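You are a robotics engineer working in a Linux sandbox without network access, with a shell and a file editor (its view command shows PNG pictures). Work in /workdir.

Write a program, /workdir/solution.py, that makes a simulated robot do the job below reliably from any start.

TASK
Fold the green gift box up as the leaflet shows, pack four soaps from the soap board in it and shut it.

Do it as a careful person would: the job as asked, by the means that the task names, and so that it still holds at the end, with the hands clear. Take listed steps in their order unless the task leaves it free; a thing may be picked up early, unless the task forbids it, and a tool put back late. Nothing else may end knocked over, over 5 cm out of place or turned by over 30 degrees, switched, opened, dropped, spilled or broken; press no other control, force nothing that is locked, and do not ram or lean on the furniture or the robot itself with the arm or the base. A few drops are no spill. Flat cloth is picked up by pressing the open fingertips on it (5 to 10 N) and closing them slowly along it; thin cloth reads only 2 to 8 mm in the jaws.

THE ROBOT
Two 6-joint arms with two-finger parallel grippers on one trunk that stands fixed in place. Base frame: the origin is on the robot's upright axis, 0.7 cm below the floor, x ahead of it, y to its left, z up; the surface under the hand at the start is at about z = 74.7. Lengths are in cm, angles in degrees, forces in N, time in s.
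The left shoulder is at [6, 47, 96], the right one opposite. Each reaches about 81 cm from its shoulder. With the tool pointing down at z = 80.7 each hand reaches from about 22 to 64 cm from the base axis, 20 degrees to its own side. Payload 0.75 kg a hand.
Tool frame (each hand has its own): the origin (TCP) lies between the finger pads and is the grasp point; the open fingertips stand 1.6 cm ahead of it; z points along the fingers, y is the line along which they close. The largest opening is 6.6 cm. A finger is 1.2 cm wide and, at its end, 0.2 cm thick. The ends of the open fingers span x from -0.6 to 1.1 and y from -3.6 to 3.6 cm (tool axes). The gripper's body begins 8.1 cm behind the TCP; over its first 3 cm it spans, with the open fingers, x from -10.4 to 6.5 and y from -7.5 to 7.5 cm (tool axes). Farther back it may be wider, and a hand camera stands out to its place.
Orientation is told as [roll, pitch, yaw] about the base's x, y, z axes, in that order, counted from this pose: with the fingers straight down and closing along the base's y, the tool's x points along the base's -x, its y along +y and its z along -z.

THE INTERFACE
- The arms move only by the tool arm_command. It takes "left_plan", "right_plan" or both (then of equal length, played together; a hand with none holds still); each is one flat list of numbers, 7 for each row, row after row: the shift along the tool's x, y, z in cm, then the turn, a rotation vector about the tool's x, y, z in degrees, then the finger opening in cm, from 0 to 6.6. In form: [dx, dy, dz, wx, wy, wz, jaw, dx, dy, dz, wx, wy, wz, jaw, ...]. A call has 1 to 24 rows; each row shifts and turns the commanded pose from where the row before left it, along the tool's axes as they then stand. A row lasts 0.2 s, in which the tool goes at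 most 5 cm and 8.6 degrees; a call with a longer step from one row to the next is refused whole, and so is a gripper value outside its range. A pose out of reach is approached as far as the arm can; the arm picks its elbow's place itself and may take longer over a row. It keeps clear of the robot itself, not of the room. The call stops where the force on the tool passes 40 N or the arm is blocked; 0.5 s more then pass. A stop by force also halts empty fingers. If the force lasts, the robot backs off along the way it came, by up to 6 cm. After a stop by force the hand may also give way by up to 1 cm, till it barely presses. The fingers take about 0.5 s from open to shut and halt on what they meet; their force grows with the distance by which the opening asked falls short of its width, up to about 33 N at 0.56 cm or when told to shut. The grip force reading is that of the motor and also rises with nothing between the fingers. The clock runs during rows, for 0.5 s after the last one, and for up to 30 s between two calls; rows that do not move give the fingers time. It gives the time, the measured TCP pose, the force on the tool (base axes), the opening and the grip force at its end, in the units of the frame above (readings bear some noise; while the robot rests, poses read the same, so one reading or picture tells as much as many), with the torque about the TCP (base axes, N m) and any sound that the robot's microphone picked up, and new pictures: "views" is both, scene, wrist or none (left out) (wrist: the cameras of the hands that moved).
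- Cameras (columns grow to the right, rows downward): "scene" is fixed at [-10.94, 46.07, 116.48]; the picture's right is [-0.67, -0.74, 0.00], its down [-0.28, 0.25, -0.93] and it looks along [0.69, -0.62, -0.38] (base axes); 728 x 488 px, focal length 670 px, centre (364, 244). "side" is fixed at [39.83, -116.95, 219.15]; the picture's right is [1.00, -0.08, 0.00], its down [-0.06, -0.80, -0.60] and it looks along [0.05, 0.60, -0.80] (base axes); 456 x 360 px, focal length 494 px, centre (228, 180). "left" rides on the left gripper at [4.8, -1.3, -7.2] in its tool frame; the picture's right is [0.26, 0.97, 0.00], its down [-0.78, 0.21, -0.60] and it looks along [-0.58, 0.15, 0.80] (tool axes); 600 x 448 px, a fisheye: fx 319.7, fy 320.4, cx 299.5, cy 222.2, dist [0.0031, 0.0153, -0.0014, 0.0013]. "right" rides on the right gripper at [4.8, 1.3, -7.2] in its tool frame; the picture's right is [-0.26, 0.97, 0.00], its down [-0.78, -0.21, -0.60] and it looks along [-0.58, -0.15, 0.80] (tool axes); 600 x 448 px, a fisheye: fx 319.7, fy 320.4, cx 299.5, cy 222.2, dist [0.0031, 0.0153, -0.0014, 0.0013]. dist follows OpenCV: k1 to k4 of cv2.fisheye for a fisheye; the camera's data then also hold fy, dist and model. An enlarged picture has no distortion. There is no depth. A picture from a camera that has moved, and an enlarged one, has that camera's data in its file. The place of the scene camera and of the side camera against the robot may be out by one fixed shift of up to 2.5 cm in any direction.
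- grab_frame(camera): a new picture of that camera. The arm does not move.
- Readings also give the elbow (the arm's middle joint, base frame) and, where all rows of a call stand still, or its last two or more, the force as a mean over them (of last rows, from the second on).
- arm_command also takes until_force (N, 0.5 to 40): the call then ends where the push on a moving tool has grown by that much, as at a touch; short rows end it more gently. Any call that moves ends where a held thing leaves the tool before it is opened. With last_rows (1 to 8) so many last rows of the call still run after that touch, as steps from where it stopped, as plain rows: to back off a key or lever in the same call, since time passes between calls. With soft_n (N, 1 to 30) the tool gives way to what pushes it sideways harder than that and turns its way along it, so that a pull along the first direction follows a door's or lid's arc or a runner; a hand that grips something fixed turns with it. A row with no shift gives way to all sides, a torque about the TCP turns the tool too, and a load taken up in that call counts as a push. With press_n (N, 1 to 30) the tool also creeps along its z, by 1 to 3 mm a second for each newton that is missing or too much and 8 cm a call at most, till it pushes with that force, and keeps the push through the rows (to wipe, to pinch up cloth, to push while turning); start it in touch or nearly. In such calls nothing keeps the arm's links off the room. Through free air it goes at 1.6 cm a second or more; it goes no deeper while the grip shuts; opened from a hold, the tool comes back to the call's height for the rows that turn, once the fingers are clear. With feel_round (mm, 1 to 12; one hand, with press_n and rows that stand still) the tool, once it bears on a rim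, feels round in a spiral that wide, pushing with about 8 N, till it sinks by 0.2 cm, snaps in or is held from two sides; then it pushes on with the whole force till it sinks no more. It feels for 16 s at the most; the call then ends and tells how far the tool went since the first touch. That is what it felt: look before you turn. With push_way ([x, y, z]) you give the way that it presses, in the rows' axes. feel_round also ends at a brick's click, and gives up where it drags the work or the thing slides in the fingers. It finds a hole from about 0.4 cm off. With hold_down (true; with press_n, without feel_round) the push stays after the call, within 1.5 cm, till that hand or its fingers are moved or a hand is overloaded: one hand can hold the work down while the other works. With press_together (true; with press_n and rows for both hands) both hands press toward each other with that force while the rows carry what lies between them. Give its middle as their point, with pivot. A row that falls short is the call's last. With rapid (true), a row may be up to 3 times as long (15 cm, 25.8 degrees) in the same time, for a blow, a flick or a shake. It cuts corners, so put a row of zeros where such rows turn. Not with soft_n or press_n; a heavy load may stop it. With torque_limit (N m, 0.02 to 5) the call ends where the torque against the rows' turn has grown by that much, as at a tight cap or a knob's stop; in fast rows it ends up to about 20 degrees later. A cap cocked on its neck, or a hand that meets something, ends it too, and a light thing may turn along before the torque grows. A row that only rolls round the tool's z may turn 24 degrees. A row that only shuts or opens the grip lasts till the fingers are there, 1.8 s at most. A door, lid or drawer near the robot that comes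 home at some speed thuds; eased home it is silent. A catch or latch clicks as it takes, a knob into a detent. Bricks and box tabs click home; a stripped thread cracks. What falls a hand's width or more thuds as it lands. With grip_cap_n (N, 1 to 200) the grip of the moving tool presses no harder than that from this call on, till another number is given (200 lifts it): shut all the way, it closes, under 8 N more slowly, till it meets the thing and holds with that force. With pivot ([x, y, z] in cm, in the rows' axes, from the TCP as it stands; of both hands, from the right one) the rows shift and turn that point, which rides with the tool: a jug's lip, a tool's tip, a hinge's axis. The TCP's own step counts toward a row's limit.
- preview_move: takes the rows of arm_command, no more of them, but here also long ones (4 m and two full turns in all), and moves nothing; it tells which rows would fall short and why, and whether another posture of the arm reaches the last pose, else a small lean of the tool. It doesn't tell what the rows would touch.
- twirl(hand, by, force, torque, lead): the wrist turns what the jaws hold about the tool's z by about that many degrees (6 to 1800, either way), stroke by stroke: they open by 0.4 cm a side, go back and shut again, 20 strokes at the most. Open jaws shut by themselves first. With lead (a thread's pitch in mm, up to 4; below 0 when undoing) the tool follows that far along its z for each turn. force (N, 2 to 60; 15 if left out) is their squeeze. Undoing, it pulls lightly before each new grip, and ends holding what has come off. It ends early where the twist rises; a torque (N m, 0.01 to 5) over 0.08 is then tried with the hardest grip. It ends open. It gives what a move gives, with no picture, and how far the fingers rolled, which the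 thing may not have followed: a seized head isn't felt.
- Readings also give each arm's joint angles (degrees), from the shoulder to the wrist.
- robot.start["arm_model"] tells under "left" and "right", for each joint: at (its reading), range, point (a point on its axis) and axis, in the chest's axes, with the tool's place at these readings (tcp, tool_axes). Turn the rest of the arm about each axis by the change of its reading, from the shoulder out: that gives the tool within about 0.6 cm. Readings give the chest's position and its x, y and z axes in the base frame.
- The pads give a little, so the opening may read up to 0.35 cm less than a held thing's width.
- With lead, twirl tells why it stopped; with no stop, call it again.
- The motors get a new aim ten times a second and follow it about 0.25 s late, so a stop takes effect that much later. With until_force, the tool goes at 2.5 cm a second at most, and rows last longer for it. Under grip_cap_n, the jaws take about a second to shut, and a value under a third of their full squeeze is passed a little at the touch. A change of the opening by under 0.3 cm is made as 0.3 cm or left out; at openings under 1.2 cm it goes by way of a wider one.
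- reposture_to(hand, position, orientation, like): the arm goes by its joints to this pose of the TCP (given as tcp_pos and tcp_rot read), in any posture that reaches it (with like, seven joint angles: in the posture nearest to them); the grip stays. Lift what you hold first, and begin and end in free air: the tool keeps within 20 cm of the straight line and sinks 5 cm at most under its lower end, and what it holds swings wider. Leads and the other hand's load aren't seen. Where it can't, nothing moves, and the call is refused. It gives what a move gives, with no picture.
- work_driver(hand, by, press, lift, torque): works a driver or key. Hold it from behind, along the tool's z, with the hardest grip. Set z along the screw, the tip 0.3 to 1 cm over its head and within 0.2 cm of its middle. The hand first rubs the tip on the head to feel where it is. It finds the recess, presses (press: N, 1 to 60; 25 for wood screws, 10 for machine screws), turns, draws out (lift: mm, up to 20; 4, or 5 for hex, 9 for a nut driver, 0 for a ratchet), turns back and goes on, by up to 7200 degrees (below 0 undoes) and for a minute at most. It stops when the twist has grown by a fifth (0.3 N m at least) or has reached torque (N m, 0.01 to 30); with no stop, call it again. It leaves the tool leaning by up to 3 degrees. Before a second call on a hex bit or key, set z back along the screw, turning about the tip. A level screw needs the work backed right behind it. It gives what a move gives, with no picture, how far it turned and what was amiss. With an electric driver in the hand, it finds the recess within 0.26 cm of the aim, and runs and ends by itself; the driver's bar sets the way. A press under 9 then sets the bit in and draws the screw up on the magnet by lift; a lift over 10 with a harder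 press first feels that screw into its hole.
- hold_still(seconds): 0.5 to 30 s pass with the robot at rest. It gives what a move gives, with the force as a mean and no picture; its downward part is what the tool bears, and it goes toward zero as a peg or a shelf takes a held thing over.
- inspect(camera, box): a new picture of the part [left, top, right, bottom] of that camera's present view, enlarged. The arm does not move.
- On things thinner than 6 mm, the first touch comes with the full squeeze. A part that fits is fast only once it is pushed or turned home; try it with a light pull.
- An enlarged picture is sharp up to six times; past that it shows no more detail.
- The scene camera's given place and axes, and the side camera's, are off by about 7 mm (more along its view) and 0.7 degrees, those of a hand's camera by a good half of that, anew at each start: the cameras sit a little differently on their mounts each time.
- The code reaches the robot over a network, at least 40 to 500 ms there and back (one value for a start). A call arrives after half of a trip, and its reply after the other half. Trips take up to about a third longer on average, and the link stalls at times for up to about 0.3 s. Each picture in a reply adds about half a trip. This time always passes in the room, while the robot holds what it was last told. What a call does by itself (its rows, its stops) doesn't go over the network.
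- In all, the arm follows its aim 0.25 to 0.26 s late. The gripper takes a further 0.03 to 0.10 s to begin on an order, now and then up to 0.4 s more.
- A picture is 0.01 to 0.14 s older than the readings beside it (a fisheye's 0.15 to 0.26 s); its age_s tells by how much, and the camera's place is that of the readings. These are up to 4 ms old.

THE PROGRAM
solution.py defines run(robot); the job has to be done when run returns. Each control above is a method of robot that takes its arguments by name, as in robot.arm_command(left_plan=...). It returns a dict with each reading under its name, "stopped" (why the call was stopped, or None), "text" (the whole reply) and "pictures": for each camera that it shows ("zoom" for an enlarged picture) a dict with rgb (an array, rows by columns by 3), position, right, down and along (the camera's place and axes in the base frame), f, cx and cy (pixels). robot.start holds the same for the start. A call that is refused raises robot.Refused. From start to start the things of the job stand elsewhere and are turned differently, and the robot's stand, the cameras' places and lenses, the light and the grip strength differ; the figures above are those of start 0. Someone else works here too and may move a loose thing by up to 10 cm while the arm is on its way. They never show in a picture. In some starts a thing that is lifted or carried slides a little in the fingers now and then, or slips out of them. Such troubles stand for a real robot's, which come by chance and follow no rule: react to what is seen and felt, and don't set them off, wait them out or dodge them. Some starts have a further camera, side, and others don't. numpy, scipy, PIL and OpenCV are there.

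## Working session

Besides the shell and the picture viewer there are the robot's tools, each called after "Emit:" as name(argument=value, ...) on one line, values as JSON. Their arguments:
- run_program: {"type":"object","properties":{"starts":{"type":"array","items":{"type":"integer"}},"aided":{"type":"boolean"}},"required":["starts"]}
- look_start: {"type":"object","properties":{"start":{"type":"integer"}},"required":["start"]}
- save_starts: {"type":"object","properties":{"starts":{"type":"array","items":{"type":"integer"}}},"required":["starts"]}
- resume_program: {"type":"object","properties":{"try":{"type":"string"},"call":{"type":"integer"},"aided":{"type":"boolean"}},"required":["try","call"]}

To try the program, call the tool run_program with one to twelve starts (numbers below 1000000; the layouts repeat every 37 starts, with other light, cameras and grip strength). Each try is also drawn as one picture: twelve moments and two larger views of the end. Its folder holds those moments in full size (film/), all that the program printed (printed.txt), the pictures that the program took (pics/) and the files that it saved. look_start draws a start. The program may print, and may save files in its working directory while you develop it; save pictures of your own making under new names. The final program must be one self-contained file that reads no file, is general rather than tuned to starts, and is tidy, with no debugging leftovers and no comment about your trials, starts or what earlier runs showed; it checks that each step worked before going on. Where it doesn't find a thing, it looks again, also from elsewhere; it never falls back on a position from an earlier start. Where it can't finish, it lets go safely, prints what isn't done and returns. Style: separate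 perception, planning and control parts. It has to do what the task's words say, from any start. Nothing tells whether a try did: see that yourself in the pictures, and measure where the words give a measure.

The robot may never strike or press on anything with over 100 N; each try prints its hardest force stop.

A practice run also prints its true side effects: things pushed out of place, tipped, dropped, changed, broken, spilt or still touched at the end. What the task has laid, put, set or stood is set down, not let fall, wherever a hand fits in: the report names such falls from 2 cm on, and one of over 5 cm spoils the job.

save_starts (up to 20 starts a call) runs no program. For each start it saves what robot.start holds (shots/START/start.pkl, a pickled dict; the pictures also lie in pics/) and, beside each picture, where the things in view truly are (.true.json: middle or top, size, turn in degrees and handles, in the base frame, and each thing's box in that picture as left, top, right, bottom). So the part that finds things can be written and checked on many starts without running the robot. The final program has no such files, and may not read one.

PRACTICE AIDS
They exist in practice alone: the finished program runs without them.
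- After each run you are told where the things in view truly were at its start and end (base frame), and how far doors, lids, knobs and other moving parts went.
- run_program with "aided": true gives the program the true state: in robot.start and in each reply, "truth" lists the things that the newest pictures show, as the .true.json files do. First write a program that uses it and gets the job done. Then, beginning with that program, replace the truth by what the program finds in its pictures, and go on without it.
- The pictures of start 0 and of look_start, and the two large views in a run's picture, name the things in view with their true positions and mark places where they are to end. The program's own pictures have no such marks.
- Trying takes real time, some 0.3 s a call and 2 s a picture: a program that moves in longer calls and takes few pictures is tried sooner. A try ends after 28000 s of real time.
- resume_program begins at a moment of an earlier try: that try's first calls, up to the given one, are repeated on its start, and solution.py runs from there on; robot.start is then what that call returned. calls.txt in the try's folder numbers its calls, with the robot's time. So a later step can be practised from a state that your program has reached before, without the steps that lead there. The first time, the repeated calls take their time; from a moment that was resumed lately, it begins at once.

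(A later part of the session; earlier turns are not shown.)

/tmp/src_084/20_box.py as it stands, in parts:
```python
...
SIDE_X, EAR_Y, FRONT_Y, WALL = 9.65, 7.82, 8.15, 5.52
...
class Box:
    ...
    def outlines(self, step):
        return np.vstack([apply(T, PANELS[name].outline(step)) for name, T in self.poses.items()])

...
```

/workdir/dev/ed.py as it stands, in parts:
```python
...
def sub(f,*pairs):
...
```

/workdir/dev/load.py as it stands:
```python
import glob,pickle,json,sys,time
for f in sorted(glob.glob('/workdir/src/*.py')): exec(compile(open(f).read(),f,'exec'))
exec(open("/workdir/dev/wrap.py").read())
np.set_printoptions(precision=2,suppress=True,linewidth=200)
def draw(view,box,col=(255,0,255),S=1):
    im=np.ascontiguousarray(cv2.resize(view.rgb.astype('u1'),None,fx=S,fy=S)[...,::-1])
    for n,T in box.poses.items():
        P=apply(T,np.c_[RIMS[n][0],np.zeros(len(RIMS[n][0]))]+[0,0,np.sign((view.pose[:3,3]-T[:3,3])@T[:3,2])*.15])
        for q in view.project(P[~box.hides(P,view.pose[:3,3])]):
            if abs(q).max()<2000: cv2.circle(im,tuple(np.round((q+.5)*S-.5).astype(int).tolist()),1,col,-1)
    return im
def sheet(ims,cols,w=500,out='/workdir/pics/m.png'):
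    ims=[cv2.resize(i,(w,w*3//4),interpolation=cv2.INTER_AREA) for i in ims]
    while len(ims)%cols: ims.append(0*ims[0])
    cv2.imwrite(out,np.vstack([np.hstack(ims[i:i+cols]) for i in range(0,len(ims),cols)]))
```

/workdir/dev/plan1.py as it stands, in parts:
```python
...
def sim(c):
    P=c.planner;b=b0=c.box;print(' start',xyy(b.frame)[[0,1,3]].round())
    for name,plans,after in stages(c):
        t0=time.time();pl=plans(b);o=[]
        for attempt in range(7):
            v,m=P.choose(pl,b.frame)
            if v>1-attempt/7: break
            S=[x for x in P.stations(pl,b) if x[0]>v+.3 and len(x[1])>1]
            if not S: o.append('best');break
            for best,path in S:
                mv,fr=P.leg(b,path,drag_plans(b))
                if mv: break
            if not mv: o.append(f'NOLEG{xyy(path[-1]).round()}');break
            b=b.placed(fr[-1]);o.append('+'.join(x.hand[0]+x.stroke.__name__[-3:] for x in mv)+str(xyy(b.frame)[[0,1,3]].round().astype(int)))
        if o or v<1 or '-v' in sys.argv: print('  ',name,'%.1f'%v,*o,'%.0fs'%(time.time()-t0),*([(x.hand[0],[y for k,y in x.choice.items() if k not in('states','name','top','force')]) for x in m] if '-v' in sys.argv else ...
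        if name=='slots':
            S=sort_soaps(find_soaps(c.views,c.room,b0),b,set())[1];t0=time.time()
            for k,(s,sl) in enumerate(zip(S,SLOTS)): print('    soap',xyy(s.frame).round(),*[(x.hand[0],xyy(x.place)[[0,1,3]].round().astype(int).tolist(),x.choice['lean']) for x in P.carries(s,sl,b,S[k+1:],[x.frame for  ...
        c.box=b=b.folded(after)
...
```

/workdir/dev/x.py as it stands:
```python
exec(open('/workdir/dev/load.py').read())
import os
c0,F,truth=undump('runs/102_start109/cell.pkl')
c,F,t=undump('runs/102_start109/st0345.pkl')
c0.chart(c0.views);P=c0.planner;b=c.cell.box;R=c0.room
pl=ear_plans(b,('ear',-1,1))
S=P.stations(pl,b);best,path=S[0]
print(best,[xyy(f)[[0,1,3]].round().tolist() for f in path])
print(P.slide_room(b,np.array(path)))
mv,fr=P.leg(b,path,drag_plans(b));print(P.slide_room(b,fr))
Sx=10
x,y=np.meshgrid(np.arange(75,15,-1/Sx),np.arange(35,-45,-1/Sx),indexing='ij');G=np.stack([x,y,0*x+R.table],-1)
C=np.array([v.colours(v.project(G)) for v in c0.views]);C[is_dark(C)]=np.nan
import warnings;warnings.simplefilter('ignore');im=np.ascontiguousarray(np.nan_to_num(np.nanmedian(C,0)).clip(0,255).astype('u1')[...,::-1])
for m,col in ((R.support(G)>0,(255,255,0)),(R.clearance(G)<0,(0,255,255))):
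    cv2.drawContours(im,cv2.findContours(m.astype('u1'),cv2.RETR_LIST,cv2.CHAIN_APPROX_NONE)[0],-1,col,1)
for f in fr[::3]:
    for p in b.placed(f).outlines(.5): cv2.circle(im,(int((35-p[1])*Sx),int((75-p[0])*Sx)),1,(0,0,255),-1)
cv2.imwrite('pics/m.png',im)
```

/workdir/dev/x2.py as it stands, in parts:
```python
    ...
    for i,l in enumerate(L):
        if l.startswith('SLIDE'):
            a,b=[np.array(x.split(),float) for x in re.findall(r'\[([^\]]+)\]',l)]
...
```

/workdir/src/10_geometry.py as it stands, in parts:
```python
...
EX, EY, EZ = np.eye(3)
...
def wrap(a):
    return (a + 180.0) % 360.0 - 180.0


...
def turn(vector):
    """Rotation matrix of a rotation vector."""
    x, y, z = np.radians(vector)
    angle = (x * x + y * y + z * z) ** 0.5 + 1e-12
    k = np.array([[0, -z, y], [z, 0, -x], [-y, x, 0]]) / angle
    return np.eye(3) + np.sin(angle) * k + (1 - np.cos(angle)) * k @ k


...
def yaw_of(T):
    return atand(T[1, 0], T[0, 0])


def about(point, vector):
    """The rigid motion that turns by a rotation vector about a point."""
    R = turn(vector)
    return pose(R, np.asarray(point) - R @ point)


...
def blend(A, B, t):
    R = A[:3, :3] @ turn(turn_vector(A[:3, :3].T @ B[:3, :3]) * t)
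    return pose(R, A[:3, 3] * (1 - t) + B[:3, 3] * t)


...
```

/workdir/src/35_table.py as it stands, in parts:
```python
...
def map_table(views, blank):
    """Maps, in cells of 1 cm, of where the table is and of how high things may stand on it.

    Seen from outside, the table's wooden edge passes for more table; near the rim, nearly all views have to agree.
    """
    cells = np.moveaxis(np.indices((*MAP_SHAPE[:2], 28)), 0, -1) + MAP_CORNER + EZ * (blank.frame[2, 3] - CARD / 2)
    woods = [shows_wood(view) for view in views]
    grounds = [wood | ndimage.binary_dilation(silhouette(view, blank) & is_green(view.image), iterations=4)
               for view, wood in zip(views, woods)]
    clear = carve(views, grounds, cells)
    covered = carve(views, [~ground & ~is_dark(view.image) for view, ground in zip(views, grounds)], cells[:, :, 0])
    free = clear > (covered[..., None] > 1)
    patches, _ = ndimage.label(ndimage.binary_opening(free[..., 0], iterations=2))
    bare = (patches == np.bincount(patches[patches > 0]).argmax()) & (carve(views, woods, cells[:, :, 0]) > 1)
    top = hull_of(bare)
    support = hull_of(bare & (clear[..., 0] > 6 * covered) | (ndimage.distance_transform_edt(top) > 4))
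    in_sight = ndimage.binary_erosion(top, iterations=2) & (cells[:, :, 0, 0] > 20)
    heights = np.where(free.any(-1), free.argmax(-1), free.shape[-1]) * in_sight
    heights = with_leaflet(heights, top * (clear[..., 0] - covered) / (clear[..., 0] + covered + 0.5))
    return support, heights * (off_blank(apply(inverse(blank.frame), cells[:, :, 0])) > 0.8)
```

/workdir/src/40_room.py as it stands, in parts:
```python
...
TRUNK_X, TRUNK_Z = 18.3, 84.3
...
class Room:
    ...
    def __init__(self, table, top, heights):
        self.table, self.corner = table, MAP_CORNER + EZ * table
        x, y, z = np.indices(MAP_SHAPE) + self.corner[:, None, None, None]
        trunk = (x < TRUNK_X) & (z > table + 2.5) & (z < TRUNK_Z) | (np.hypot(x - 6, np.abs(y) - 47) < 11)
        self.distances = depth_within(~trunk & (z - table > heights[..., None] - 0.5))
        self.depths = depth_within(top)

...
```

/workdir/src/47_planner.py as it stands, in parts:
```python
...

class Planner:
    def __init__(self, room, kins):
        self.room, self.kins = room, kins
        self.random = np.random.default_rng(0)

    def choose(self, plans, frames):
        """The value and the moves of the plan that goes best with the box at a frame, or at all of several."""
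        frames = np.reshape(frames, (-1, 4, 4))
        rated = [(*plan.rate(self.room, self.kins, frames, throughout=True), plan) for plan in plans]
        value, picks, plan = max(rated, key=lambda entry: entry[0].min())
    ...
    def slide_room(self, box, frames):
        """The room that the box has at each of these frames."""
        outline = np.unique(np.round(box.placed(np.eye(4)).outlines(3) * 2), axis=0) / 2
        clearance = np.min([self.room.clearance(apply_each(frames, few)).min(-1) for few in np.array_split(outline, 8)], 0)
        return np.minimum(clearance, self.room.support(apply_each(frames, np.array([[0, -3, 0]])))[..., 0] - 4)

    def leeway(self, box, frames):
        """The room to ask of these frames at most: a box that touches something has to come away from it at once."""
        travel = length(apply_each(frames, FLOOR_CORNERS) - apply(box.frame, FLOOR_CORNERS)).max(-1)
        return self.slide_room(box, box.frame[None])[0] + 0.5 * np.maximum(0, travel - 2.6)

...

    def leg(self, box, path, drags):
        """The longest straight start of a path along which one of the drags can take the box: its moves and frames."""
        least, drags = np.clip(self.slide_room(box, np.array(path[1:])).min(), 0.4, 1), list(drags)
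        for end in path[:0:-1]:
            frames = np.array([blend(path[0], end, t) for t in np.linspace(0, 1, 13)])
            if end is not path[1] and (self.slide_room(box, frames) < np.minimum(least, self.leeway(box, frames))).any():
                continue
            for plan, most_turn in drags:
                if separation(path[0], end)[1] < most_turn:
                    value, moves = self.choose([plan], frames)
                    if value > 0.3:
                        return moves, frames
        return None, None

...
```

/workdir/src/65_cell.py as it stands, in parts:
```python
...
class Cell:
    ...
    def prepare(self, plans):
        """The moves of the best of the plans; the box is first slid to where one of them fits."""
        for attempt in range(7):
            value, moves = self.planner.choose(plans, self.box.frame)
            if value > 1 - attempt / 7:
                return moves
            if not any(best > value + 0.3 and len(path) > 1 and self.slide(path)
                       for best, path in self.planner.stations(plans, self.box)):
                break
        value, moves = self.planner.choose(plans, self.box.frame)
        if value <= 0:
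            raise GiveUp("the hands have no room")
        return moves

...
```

```bash
cd /workdir && sed -i "s/        if l.startswith('SLIDE'):/        if l.startswith('SLIDE') and L[i+1].startswith('BEGIN'):/; /^c0,F/d; /^c,F/d; /^c0.chart/d; /^o=b.out/d" dev/x2.py && timeout 300 python3 dev/x2.py; cat src/37_soaps.py
```

```text
drag_wall 424
 straight 360 yaw err pct [ 0.4  1.4 15.4] pos err [ 0.32  1.66 29.83]
[[5, 2, -4, 1], [5, 0, 0, 0], [5, 2, 2, 0], [-5, 3, 0, 0], [10, 9, 0, 0], [10, 4, -1, 0], [10, 20, -4, 7], [-10, 2, 0, 0], [-10, 2, 1, 1], [-10, 14, -1, 0], [-10, 5, 1, 0], [-10, 8, 0, 0], [15, 4, -1, 0], [15, 2, -13, 1], [15, 4, 1, 1], [15, 2, -1, 0], [15, 5, 0, 0], [15, 2, -16, 2], [15, 13, -1, 0], [15, 4, -1, 0], [15, 0, -1, 0], [-20, 5, 1, 0], [-20, 5, 1, 0], [20, 2, -1, 0], [20, 2, 0, 0], [20, 5, -5, 2], [20, 2, -5, 0], [-20, 2, 1, 0], [-20, 0, 2, 0], [20, 7, -15, 8], [-20, 7, 2, 0], [20, 2, 0, 0], [25, 2, 0, 0], [25, 4, 0, 0], [25, 8, -1, 0], [25, 2, -6, 2], [-25, 13, 1, 2], [25, 7, 0, 0], [25, 9, -5, 3], [-30, 9, -1, 0], [30, 4, -6, 3], [30, 35, -1, 0], [30, 9, -16, 6], [35, 0, -1, 0], [-35, 0, 1, 0], [-35, 6, 0, 0], [-35, 15, -1, 0], [35, 4, -1, 0], [40, 7, -11, 4], [40, 14, 0, 0], [40, 4, -15, 5], [-40, 4, 0, 0], [40, 16, -9, 3], [40, 10, -38, 11], [-45, 15, 45, 12], [-45, 12, 1, 0], [45, 5, -21, 6], [-45, 27, 5, 10], [45, 4, -21, 6], [-45, 10, 0, 0], [50, 10, -48, 11], [-60, 3, 6, 2], [-65, 11, 0, 0], [100, 15, -26, 2]]
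pin 27
 straight 26 yaw err pct [1.1 2.5 3.6] pos err [ 1.04  4.87 25.3 ]
[[25, 7, -25, 5]]
pin2 0
# ======================================================================================
# Perception: the soaps
# ======================================================================================

class Soap(namedtuple("Soap", "frame size")):
    """A soap as it lies; its frame is in the middle of its underside."""

    def placed(self, frame):
        return self._replace(frame=frame)

    def corners(self):
        return apply(self.frame, CUBE * self.size)


CUBE = np.array(list(product((-0.5, 0.5), (-0.5, 0.5), (0, 1))))
TOP_FACE = np.array(list(product(np.linspace(-0.42, 0.42, 9), np.linspace(-0.42, 0.42, 9), (1,))))
TOP_NORMALS = np.repeat([EX, -EX, EY, -EY], 7, 0)
TOP_RIM = 0.95 * EZ + TOP_NORMALS / 2 + np.cross(EZ, TOP_NORMALS) * np.tile(np.linspace(-0.42, 0.42, 7), 4)[:, None]
SOAP_POSTURES = [(SOAP, 0.5), (SOAP, 2.3), (SOAP[[0, 2, 1]], 0.3)]


def shows_pink(view):
    image, wood = view.image, view.camera.wood
    red, blue = np.moveaxis(tint(image) - tint(wood), -1, 0)
    return (red > -0.02) & (blue > 0.1) & (red + blue > 0.2) & (image[..., 0] > 0.3 * wood[0])


def soap_votes(view):
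    """1 where a view shows the pink or white of a wrapper, -1 where it shows something else and 0 in the dark.

    A label in the shade is as grey as the board; it is told by the pink round it.
    """
    image, wood, pink = view.image, view.camera.wood, shows_pink(view).astype(np.uint8)
    framed = np.zeros_like(pink)
    for outline in cv2.findContours(pink, cv2.RETR_EXTERNAL, cv2.CHAIN_APPROX_SIMPLE)[0]:
        cv2.fillConvexPoly(framed, cv2.convexHull(outline), 1)
    white = ((tint(image) - tint(wood))[..., 1] > 0.12 - 0.06 * framed) & (image[..., 0] > (0.92 - 0.42 * framed) * wood[0])
    soap = cv2.morphologyEx(pink | white | (view.rgb.min(-1) > 235), cv2.MORPH_CLOSE, np.ones((3, 3), np.uint8))
    return np.where(soap, 1, np.where(is_dark(image), 0, -1)).astype(np.int8)


def soap_votes_beside(views, box):
    """Each view's votes for soap, without those for the standing card, which may hide it."""
    standing = [name for name, T in box.poses.items() if abs(T[2, 2]) < 0.9] + ["top"]
    return {view: np.maximum(soap_votes(view), silhouette(view, box, standing) - 1) for view in views}


def rim_contrast(views, frames, size, bands):
    """How much brighter the views are inside the rim of a soap's top than outside it, for each of its frames."""
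    offsets = np.multiply.outer(np.outer([-1, 1], bands), TOP_NORMALS)
    points = apply_each(frames, (TOP_RIM * size + offsets).reshape(-1, 3)).reshape(len(frames), 2, -1, 3)
    inner, outer = np.moveaxis([view.colours(view.project(points))[..., 2] for view in views], 2, 0)
    return (np.clip(np.log((inner + 1) / (outer + 1)), -0.1, 0.4) * (np.minimum(inner, outer) > 0)).mean(2).sum(0)


def fit_soap(votes, soap):
    """The soap where the rim of its top stands out best, and how well; 0 if the top shows no wrapper.

    A single view is a close one: it does not tell the height, and much of the wrapper may lie in the hand's shadow.
    """
    views = [view for view in votes if view.shows(view.project(soap.corners())).any()] or list(votes)
    changes = np.array(list(product((0, -1, 1), repeat=4))) * [1, 1, 15, 0.7 * (len(views) > 1)]
    all_round = np.array(list(product((0, -1, 1), (0, -1, 1), range(-150, 150, 25), (0,))))
    for k, step in enumerate([0.6, *np.repeat([0.6, 0.3, 0.15, 0.07], 2)]):
        frames = soap.frame @ [flat_pose(*change) for change in step * (changes if k else all_round)]
        contrasts = rim_contrast(views, frames, soap.size, np.linspace(0.1, 0.4 + step, 3))
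        soap = soap.placed(frames[contrasts.argmax()])
    top = apply(soap.frame, TOP_FACE * soap.size)
    wrapper, other = (carve(views, [votes[view] == kind for view in views], top).mean() for kind in (1, -1))
    least = 0.3 + 2 * other if len(votes) > 1 else 0.3 - 0.2 * other
    return soap, contrasts.max() / (wrapper + other) if wrapper > least else 0.0


def find_soaps(views, room, box):
    """The four soaps, as far as the views show them. Pink tells them from other white things."""
    votes = soap_votes_beside(views, box)
    grid = np.moveaxis(np.indices((170, 280, 1)), 0, -1)[:, :, 0] / 2 + [8, -75, room.table + 2.3]
    wrapper, other = (carve(views, [vote == kind for vote in votes.values()], grid) for kind in (1, -1))
    pink = carve(views, map(shows_pink, views), grid)
    likely = (wrapper >= 1) & (wrapper >= 2 * other) & (room.support(grid) > -4) & (room.clearance(grid + 10 * EZ) > 1)
    inside = np.array(list(product(range(-6, 7, 2), range(-3, 4, 2), (0,))))
    around = np.array([*product(range(-6, 7, 2), (-6, 6), (0,)), *product((-8, 8), range(-4, 5, 2), (0,))])
    field, found = np.stack([np.where(likely, 1.0, -1.0), np.where(likely, -1.0, 1.0)], -1), []
    for _ in range(8):
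        cell, yaw, score = best_match(field, 12, np.vstack([inside, around]), [0] * len(inside) + [1] * len(around), range(0, 180, 10))
        if score < 0.25:
            break
        place = grid[tuple(cell + 12)]
        near = length(grid - place) < 3.5
        field[near, 0] = -3
        fits = [fit_soap(votes, Soap(flat_pose(*place[:2], yaw, room.table + level), size)) for size, level in SOAP_POSTURES]
        soap, evidence = max(fits, key=lambda fit: fit[1])
        fresh = all(separation(soap.frame, known.frame)[0] > 1.8 for _, known in found)
        if evidence > 0.2 and fresh and pink[near].sum() > 0.03 * wrapper[near].sum():
            found.append((evidence, soap.placed(shift(z=max(0, room.table - soap.frame[2, 3])) @ soap.frame)))
    return [soap for _, soap in sorted(found, key=lambda entry: -entry[0])[:4]]


def with_soap(heights, soap):
    """The heights, cut down to a soap's own round the place where it lies."""
    near = length(np.moveaxis(np.indices(heights.shape), 0, -1) + MAP_CORNER[:2] - soap.frame[:2, 3]) < 9
    return np.where(near, np.minimum(heights, 3), heights)

Traceback (most recent call last):
  File "/workdir/dev/x2.py", line 18, in <module>
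    s=r[abs(r[:,0])<1]
            ~^^^^^
IndexError: too many indices for array: array is 1-dimensional, but 2 were indexed
```

```bash
cd /workdir && cat dev/ed.py; sed -n 1,110p src/10_geometry.py; ls -d runs/*/cell.pkl | sed 's/.*start//; s/\/.*//' | sort -n | uniq | awk '{printf "%s(%d) ",$1,$1%37}'; df -h /workdir | tail -1
```

```text
import glob
def sub(f,*pairs):
    f=(glob.glob('/workdir/src/%s*'%f) or ['/workdir/'+f])[0];s=open(f).read()
    for a,b in zip(pairs[::2],pairs[1::2]):
        if isinstance(a,tuple):
            i=s.index(a[0]);j=s.index(a[1],i+1) if a[1] else len(s);s=s[:i]+b+s[j:]
        else:
            assert s.count(a)==1,(f,a,s.count(a));s=s.replace(a,b)
    open(f,'w').write(s)
import re
from collections import deque, namedtuple
from contextlib import suppress
from itertools import product

import cv2
import numpy as np
from scipy import ndimage
from scipy.spatial import ConvexHull
from scipy.spatial.transform import Rotation

# ======================================================================================
# Geometry (cm and degrees; a pose is a 4 x 4 matrix)
# ======================================================================================

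EX, EY, EZ = np.eye(3)
DOWN = np.diag([-1.0, 1.0, -1.0])
HANDS = ("left", "right")
OUTWARD = {"left": 1, "right": -1}


def other_hand(hand):
    return HANDS[hand == "left"]


def sind(a):
    return np.sin(np.radians(a))


def cosd(a):
    return np.cos(np.radians(a))


def atand(y, x):
    return np.degrees(np.arctan2(y, x))


def wrap(a):
    return (a + 180.0) % 360.0 - 180.0


def length(v):
    return np.linalg.norm(v, axis=-1)


def unit(v):
    v = np.asarray(v, float)
    return v / (length(v)[..., None] + 1e-12)


def turn(vector):
    """Rotation matrix of a rotation vector."""
    x, y, z = np.radians(vector)
    angle = (x * x + y * y + z * z) ** 0.5 + 1e-12
    k = np.array([[0, -z, y], [z, 0, -x], [-y, x, 0]]) / angle
    return np.eye(3) + np.sin(angle) * k + (1 - np.cos(angle)) * k @ k


def turn_vector(rotation):
    return Rotation.from_matrix(rotation).as_rotvec(degrees=True)


def pose(rotation=None, place=(0, 0, 0)):
    T = np.eye(4)
    if rotation is not None:
        T[:3, :3] = rotation
    T[:3, 3] = place
    return T


def shift(x=0.0, y=0.0, z=0.0):
    return pose(None, (x, y, z))


def flat_pose(x, y, yaw, z=0.0):
    return pose(turn(EZ * yaw), (x, y, z))


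def yaw_of(T):
    return atand(T[1, 0], T[0, 0])


def about(point, vector):
    """The rigid motion that turns by a rotation vector about a point."""
    R = turn(vector)
    return pose(R, np.asarray(point) - R @ point)


def inverse(T):
    return pose(T[:3, :3].T, -T[:3, :3].T @ T[:3, 3])


def apply(T, points):
    return np.asarray(points, float) @ T[:3, :3].T + T[:3, 3]


def apply_each(poses, points):
    return points @ np.swapaxes(poses[..., :3, :3], -1, -2) + poses[..., None, :3, 3]


def blend(A, B, t):
    R = A[:3, :3] @ turn(turn_vector(A[:3, :3].T @ B[:3, :3]) * t)
    return pose(R, A[:3, 3] * (1 - t) + B[:3, 3] * t)


def separation(A, B):
    """Distance and angle between two poses."""
    cosine = (np.trace(A[:3, :3].T @ B[:3, :3]) - 1) / 2
    return length(A[:3, 3] - B[:3, 3]), np.degrees(np.arccos(np.clip(cosine, -1, 1)))

0(0) 1(1) 2(2) 3(3) 4(4) 5(5) 6(6) 7(7) 8(8) 9(9) 10(10) 11(11) 12(12) 13(13) 14(14) 15(15) 16(16) 17(17) 18(18) 19(19) 20(20) 21(21) 22(22) 23(23) 24(24) 25(25) 26(26) 27(27) 28(28) 29(29) 30(30) 31(31) 32(32) 33(33) 34(34) 35(35) 36(36) 37(0) 38(1) 41(4) 42(5) 43(6) 44(7) 46(9) 49(12) 54(17) 57(20) 63(26) 64(27) 74(0) 75(1) 76(2) 77(3) 78(4) 79(5) 80(6) 81(7) 82(8) 83(9) 84(10) 85(11) 86(12) 87(13) 88(14) 89(15) 90(16) 91(17) 92(18) 93(19) 94(20) 95(21) 96(22) 100(26) 101(27) 103(29) 104(30) 106(32) 108(34) 109(35) 110(36) 124(13) 127(16) 1027(28) /dev/vda        252G   11G   71G  13% /
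```

```bash
cd /workdir && export OMP_NUM_THREADS=1 OPENBLAS_NUM_THREADS=1 && cp -r src /tmp/src_102 && (timeout 3000 python3 dev/plan1.py $(seq 0 36) 109 1027 > /tmp/plan_old.txt 2>&1 &) ; sleep 8; python3 - <<'P'
import sys;sys.path.insert(0,'dev')
from ed import sub
sub('35',"""    heights = np.where(free.any(-1), free.argmax(-1), free.shape[-1]) * in_sight
""","""    heights = np.where(free.any(-1), free.argmax(-1), free.shape[-1]) * in_sight
    rims = ndimage.binary_dilation(heights > 0, iterations=3, mask=(covered > clear[..., 0]) & in_sight)
    heights = np.maximum(heights, rims)
""")
sub('40',"""        trunk = (x < TRUNK_X) & (z > table + 2.5) & (z < TRUNK_Z) | (np.hypot(x - 6, np.abs(y) - 47) < 11)
""","""        trunk = (z > table + 2.5) & ((x < TRUNK_X) & (z < TRUNK_Z) | (np.hypot(x - 6, np.abs(y) - 47) < 11))
""")
sub('47',"outlines(3) * 2","outlines(2) * 2",
('    def leg(self, box, path, drags):','            for plan, most_turn in drags:'),'''    def passable(self, box, frames, least):
        return (self.slide_room(box, frames) >= np.minimum(least, self.leeway(box, frames))).all()

    def leg(self, box, path, drags):
        """The longest straight start of a path along which one of the drags can take the box: its moves and frames."""
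        least, drags = np.clip(self.slide_room(box, np.array(path[1:])).min(), 0.4, 1), list(drags)
        for steps, end in list(enumerate(path))[:0:-1]:
            frames = np.array([blend(path[0], end, t) for t in np.linspace(0, 1, 13)])
            if steps > 1 and not self.passable(box, frames, least) or steps > 2 and not self.passable(box, trailing(frames), 0):
                continue
''',
'''class Planner:
''','''def trailing(frames):
    """Where the box may be instead of at these frames if, held by a side, it lags behind the hand's turn."""
    lags = [np.clip(wrap(yaw_of(frames[0]) - yaw_of(frame)), -12, 12) for frame in frames]
    return np.array([frame @ about(s * SIDE_X * EX, EZ * lag) for frame, lag in zip(frames, lags) for s in (-1, 1)])


class Planner:
''')
P
timeout 300 python3 dev/x.py
```

```text
1.482591879243998 [[39.0, -24.0, -22.0], [38.0, -26.0, -17.0], [38.0, -26.0, -12.0], [38.0, -26.0, -7.0], [38.0, -26.0, -2.0], [38.0, -26.0, 3.0], [38.0, -24.0, 8.0], [39.0, -22.0, 13.0], [41.0, -20.0, 18.0], [42.0, -18.0, 23.0]]
[1.5  2.5  2.66 3.5  4.5  4.5  4.5  4.89 3.97 2.66]
[1.5  1.5  1.5  1.5  1.5  1.5  1.5  1.5  2.33 2.33 2.33 2.33 2.5 ]
```

View /workdir/pics/m.png

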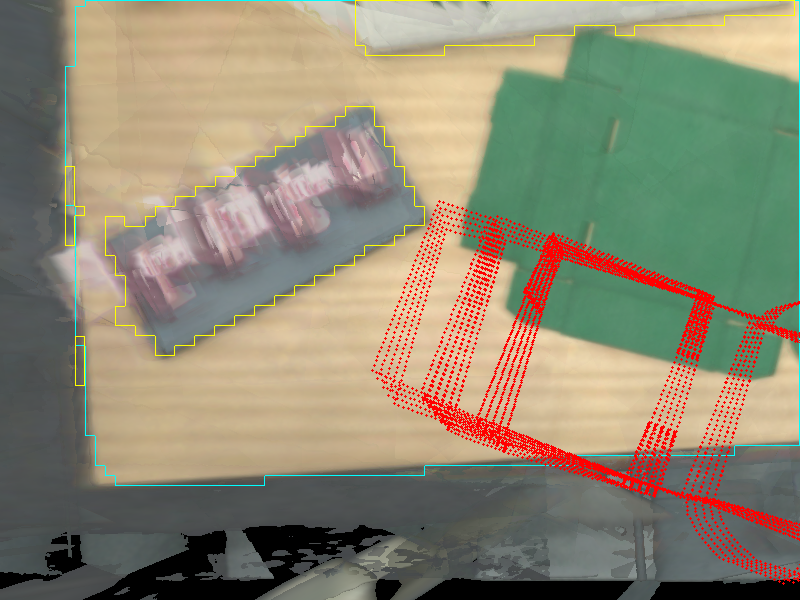

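```bash
cd /workdir && export OMP_NUM_THREADS=1 OPENBLAS_NUM_THREADS=1 && python3 - <<'P'
import sys;sys.path.insert(0,'dev')
from ed import sub
sub('65',"for attempt in range(7):","for attempt in range(9):","1 - attempt / 7","1 - attempt / 9")
sub('dev/plan1.py',"range(7)","range(9)","attempt/7","attempt/9")
P
(timeout 3000 python3 dev/plan1.py $(seq 0 36) 109 1027 > /tmp/plan_new.txt 2>&1 &); cat src/70_job.py
```

```text
# ======================================================================================
# The job
# ======================================================================================

class Job:
    """The steps of the leaflet, each repeated until the cameras show that it has worked."""

    def __init__(self, robot):
        self.cell = Cell(robot)
        self.driver = self.cell.driver
        self.slots, self.loose, self.served, self.idle_rounds = [], [], set(), 0

    @property
    def folds(self):
        return self.cell.box.folds

    def steps(self):
        """What there is to do, in its order: a description, a method and its arguments."""
        return [("find the blank", self.survey),
                ("raise the sides", self.raise_sides),
                ("fold the ears in", self.fold_ears),
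                ("crease the inner wall", self.bend, "inner", 72, 24, 18),
                ("roll the front wall over and lock it", self.lock_front),
                ("crease the lid's flap", self.bend, "flap", 114, 48, 35),
                *[("fold the lid's wings", self.bend, ("wing", s), 176, 89, 84) for s in (1, -1)],
                ("raise the back wall", self.fold_back),
                ("pack the soaps", self.pack),
                ("shut the lid", self.shut_lid)]

    def achieve(self, done, plans, act, attempts):
        """Plan and act until a condition holds."""
        for _ in range(attempts):
            try:
                if done():
                    return
                act(*self.cell.prepare(plans(self.cell.box)))
            except Upset as upset:
                if isinstance(upset, Moved) and not self.cell.unsure:
                    self.cell.let_go()
                else:
                    self.cell.recover()
        if not done():
            raise Failed("it did not work")

    def work_crease(self, name, wanted, least, plans, act):
        """Bring a crease to the least angle that will do, and then twice try for the one wanted."""
        for goal, attempts in ((least, 20), (wanted, 2), (least, 3)):
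            with suppress(Failed):
                self.achieve(lambda: self.folds[name] >= goal, plans, act, attempts)
        if self.folds[name] < least:
            raise Failed("the card does not stay folded")

    def survey(self):
        for _ in range(3):
            with suppress(Upset):
                return self.cell.survey()
        raise GiveUp("it is not to be seen")

    def hold(self, move, force=None):
        """Pin the card down; gives the phases that let it go."""
        phases = self.cell.begin(move)
        self.driver.play(move.hand, phases[:2])
        if force:
            self.driver.bear_down(move.hand, force)
        return phases[2:]

    def bend(self, name, top, wanted, least):
        def act(move):
            phases, angle = self.cell.begin(move), self.folds[name]
            self.cell.expect(name, angle + 18 if angle < 28 else wanted + 4, max(0, angle - 12), min(112, 35 + 2.5 * angle))
            for panel in PANELS.values():
                if panel.parent == name and angle > 40:
                    self.cell.expect(panel.name, self.folds[panel.name], -45, 12)
            self.cell.finish(move.hand, phases)
            self.cell.look(move.hand)

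        self.work_crease(name, wanted, least, lambda box: bend_plans(box, name, top), act)

    def handiest_first(self, names, plans, *more):
        """Creases whose order is free, one by one: first those that can be worked where the box lies."""
        def awkward(name):
            return self.cell.planner.choose(plans(self.cell.box, name, *more), self.cell.box.frame)[0] <= 1

        while names:
            yield names.pop(names.index(min(names, key=awkward)))

    def raise_sides(self):
        for name in self.handiest_first([("side", 1), ("side", -1)], bend_plans, 172):
            self.bend(name, 172, 83, 72)

    def fold_ears(self):
        for name in self.handiest_first(list(product(["ear"], (-1, 1), (-1, 1))), ear_plans):
            self.fold_ear(name)

    def fold_ear(self, name, wanted=81):
        def act(holder, swing):
            release = self.hold(holder, 10)
            phases = self.cell.begin(swing)
            self.cell.expect(name, 86, -45, 110)
            self.cell.finish(swing.hand, phases)
            self.cell.finish(holder.hand, release)
            self.cell.look(*HANDS)

        self.work_crease(name, wanted, 70, lambda box: ear_plans(box, name), act)

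    def roll_over(self, holder, roll):
        """Raise the front wall against the holder and turn the inner wall over; gives the phases that let go."""
        cell, driver = self.cell, self.driver
        release = self.hold(holder, 22)
        rolling = cell.begin(roll)
        driver.play(roll.hand, rolling[:1])
        driver.accompany(roll.hand, rolling[1], pushing(cell.arms[holder.hand].way, 6 * cell.box.frame[:3, 1]))
        if cell.arms[roll.hand].height_above_way() > 1.3:
            raise Upset("the finger has slipped off the inner wall")
        driver.bear_down(holder.hand, 21)
        cell.box = cell.box.folded({crease: max(angle, self.folds[crease]) for crease, angle in RAISED.items()})
        cell.expect("front", 83, 66, 94)
        cell.look(*HANDS)
        rolling = cell.phases(roll)
        driver.play(roll.hand, rolling[2:3])
        cell.box = cell.box.folded(ROLLED)
        cell.finish(holder.hand, release)
        if cell.arms[roll.hand].height_above_way() > 1.2:
            raise Upset("the inner wall has not turned over")
        return rolling[3:]

    def latch(self, holder, roll, squeeze, press):
        """Roll the front wall, close its two layers and push on its ridge until both tabs click home."""
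        cell, driver = self.cell, self.driver
        enough = driver.clicks + 2
        try:
            release = self.roll_over(holder, roll)
            squeezing = cell.begin(squeeze)
            driver.play(squeeze.hand, squeezing[:2])
            cell.finish(roll.hand, release)
            release, inward = self.hold(press, 20), pose(None, -0.6 * cell.box.frame[:3, 1])
            driver.accompany(squeeze.hand, squeezing[2], moved(inward, cell.arms[press.hand].way))
            cell.box = cell.box.folded(LOCKED)
            for force in (24, 27, 30, 32, 32, 32):
                if driver.clicks < enough:
                    driver.bear_down(press.hand, force)
                    driver.pinch(squeeze.hand, 1.08 if force > 24 else WIDE)
            cell.finish(press.hand, placed_phases(inward, release))
            cell.finish(squeeze.hand, squeezing[3:])
        finally:
            if driver.clicks < enough:
                for crease, angle in SPRUNG.items():
                    cell.expect(crease, angle, 0, 96)
        cell.look(*HANDS)

    def lock_front(self):
        for s in (1, -1):
            self.fold_ear(("ear", s, 1), 74)
        self.achieve(lambda: sum(self.folds[crease] for crease in SPRUNG) > 245, front_plans, self.latch, 7)
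        self.cell.box, self.cell.fast = self.cell.box.folded(LOCKED), tuple(LOCKED)

    def fold_back(self):
        def start(holder, raising):
            release = self.hold(holder, 18)
            phases = self.cell.begin(raising)
            self.cell.expect("back", 14, 0, 45)
            self.cell.finish(raising.hand, phases)
            self.cell.finish(holder.hand, release)
            self.cell.look(*HANDS)

        def push(holder, pusher):
            release = self.hold(holder, 18)
            phases = self.cell.begin(pusher, pinned=True)
            self.cell.expect("back", 45, 9, 75)
            self.cell.expect("lid", 2, -6, 24)
            self.cell.finish(pusher.hand, phases)
            self.cell.finish(holder.hand, release)
            self.cell.look(*HANDS)

        self.achieve(lambda: self.folds["back"] > 8, raise_plans, start, 4)
        self.achieve(lambda: self.folds["back"] > 34, back_plans, push, 3)

    def pick_up(self, soap, hand, choice):
        """Take a soap; gives the frame at which it lay."""
        cell, phases = self.cell, grasp(soap, **choice)
        cell.park(other_hand(hand))
        cell.travel(hand, moved(soap.frame, phases[0].ways[0]))
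        soap = cell.see_soap(hand, soap, 3)
        cell.engaged.append(hand)
        self.driver.play(hand, placed_phases(soap.frame, phases[:1]))
        soap = cell.see_soap(hand, soap, 1.5)
        phases, arm = placed_phases(soap.frame, phases), cell.arms[hand]
        for phase in phases[1:4]:
            self.driver.play(hand, [phase])
            if arm.force[2] > 7 and arm.pose[2, 3] > phases[3].ways[0].pose[2, 3] + 1:
                raise Upset("a finger has come down on something")
        if not -0.6 < arm.gap - soap.size[1] < (1.1 if "skew" in choice else 0.6):
            raise Upset("the soap is not held as it should be")
        self.driver.carrying = True
        self.driver.play(hand, phases[4:])
        return soap.frame

    def put_down(self, soap, hand, choice):
        *_, (held,), (above,) = (phase.ways for phase in placed_phases(soap.frame, grasp(soap, **choice)))
        self.cell.travel(hand, above)
        self.driver.move(hand, [raised(held, 2.5), held, held, held], 1)
        if self.cell.arms[hand].height_above_way() > 1.3:
            self.driver.move(hand, [above], 1.5)
            raise Upset("something is in the soap's way")
        self.driver.carrying = False
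        loose = held._replace(jaw=soap.size[1] + 0.85)
        self.cell.finish(hand, [Phase([loose]), Phase([raised(loose, CARRY)], 1, touching=False)])

    def carry(self, soap, carry, into_box):
        """Take a soap to a place, or back if something is amiss; gives it as it then lies."""
        cell, (hand, place, choice), before = self.cell, carry, self.cell.box.frame
        origin = self.pick_up(soap, hand, choice)
        try:
            if into_box:
                cell.travel(hand, moved(place, grasp(soap, **choice)[-1].ways[-1]))
                cell.look_again(hand)
            soap = soap.placed(cell.box.frame @ inverse(before) @ place)
            self.put_down(soap, hand, choice)
        except Upset:
            if self.driver.carrying:
                self.put_down(soap.placed(origin), hand, choice)
            raise
        return soap

    def pack(self):
        def done():
            self.slots, self.loose = sort_soaps(self.cell.look_for_soaps(), self.cell.box, self.served)
            return not self.slots

        def act(*_):
            packed = 0
            for k, (soap, slot) in enumerate(zip(self.loose, self.slots)):
                vacated = [s.frame for s in self.loose[:k] if separation(s.frame, self.cell.box.frame)[0] > 15]
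                carries = self.cell.planner.carries(soap, slot, self.cell.box, self.loose[k + 1:], vacated)
                for carry in carries:
                    soap = self.carry(soap, carry, carry is carries[-1])
                if carries:
                    self.served.add(slot)
                    packed += 1
            if not packed:
                self.idle_rounds += 1
            if self.idle_rounds > 2:
                raise GiveUp("no soap is in sight and within reach")

        self.achieve(done, packing_plans, act, 12)

    def tuck_lid(self, holder, push, cup, curl, tuck, press):
        """Bring the lid over, lead its flap in behind the front wall and press it down."""
        cell, driver = self.cell, self.driver
        release = self.hold(holder, 15)
        if self.folds["lid"] < 16:
            phases = cell.begin(push, pinned=True)
            cell.expect("back", 45, 20, 90)
            cell.expect("lid", 24, 0, 60)
            cell.finish(push.hand, phases)
            cell.look_pinned(push.hand)
        try:
            cupping = cell.begin(cup, pinned=True)
            driver.play(cup.hand, cupping[:2])
            cell.box = cell.box.folded(HALF_SHUT)
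            cell.expect("lid", 61, 40, 76)
            cell.finish(holder.hand, release)
            cell.finish(curl.hand, cell.begin(curl))
            cell.expect("lid", 59, 40, 76)
            cell.expect("flap", 64, 30, 80)
            tucking = cell.begin(tuck)
            driver.play(tuck.hand, tucking[:2])
            driver.follow({tuck.hand: tucking[2].ways, cup.hand: cupping[2].ways}, 0.4)
            caught = cell.arms[tuck.hand].height_above_way() > 1.2
            cell.finish(tuck.hand, tucking[3:])
            if caught:
                raise Upset("the flap has caught on the front wall")
            driver.play(cup.hand, cupping[3:4])
            cell.box = cell.box.folded(SHUT)
            release = self.hold(press)
            driver.wait(8)
            cell.finish(cup.hand, cupping[4:])
            cell.park(cup.hand)
            cell.finish(press.hand, release)
        finally:
            for crease, least in (("back", 25), ("lid", 9), ("flap", 20)):
                cell.expect(crease, 88, least, 93)
        cell.let_go()
        cell.look_around()

    def shut_lid(self):
        def press_home(press):
            release = self.hold(press)
            self.driver.wait(15)
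            self.cell.finish(press.hand, release)
            self.cell.expect("lid", 88, 50, 93)
            self.cell.look_around()

        def closure():
            return self.folds["back"] + self.folds["lid"]

        self.achieve(lambda: closure() > 160, lid_plans, self.tuck_lid, 5)
        self.achieve(lambda: closure() > 168, closing_plans, press_home, 3)


def run(robot):
    job = Job(robot)
    steps = job.steps()
    try:
        while steps:
            steps[0][1](*steps[0][2:])
            steps.pop(0)
    except (GiveUp, Upset, robot.Refused) as reason:
        print(f"Could not {steps[0][0]}: {reason}. Not done: {', '.join(dict.fromkeys(step[0] for step in steps))}.")
    if job.cell.planner:
        job.cell.let_go()
```

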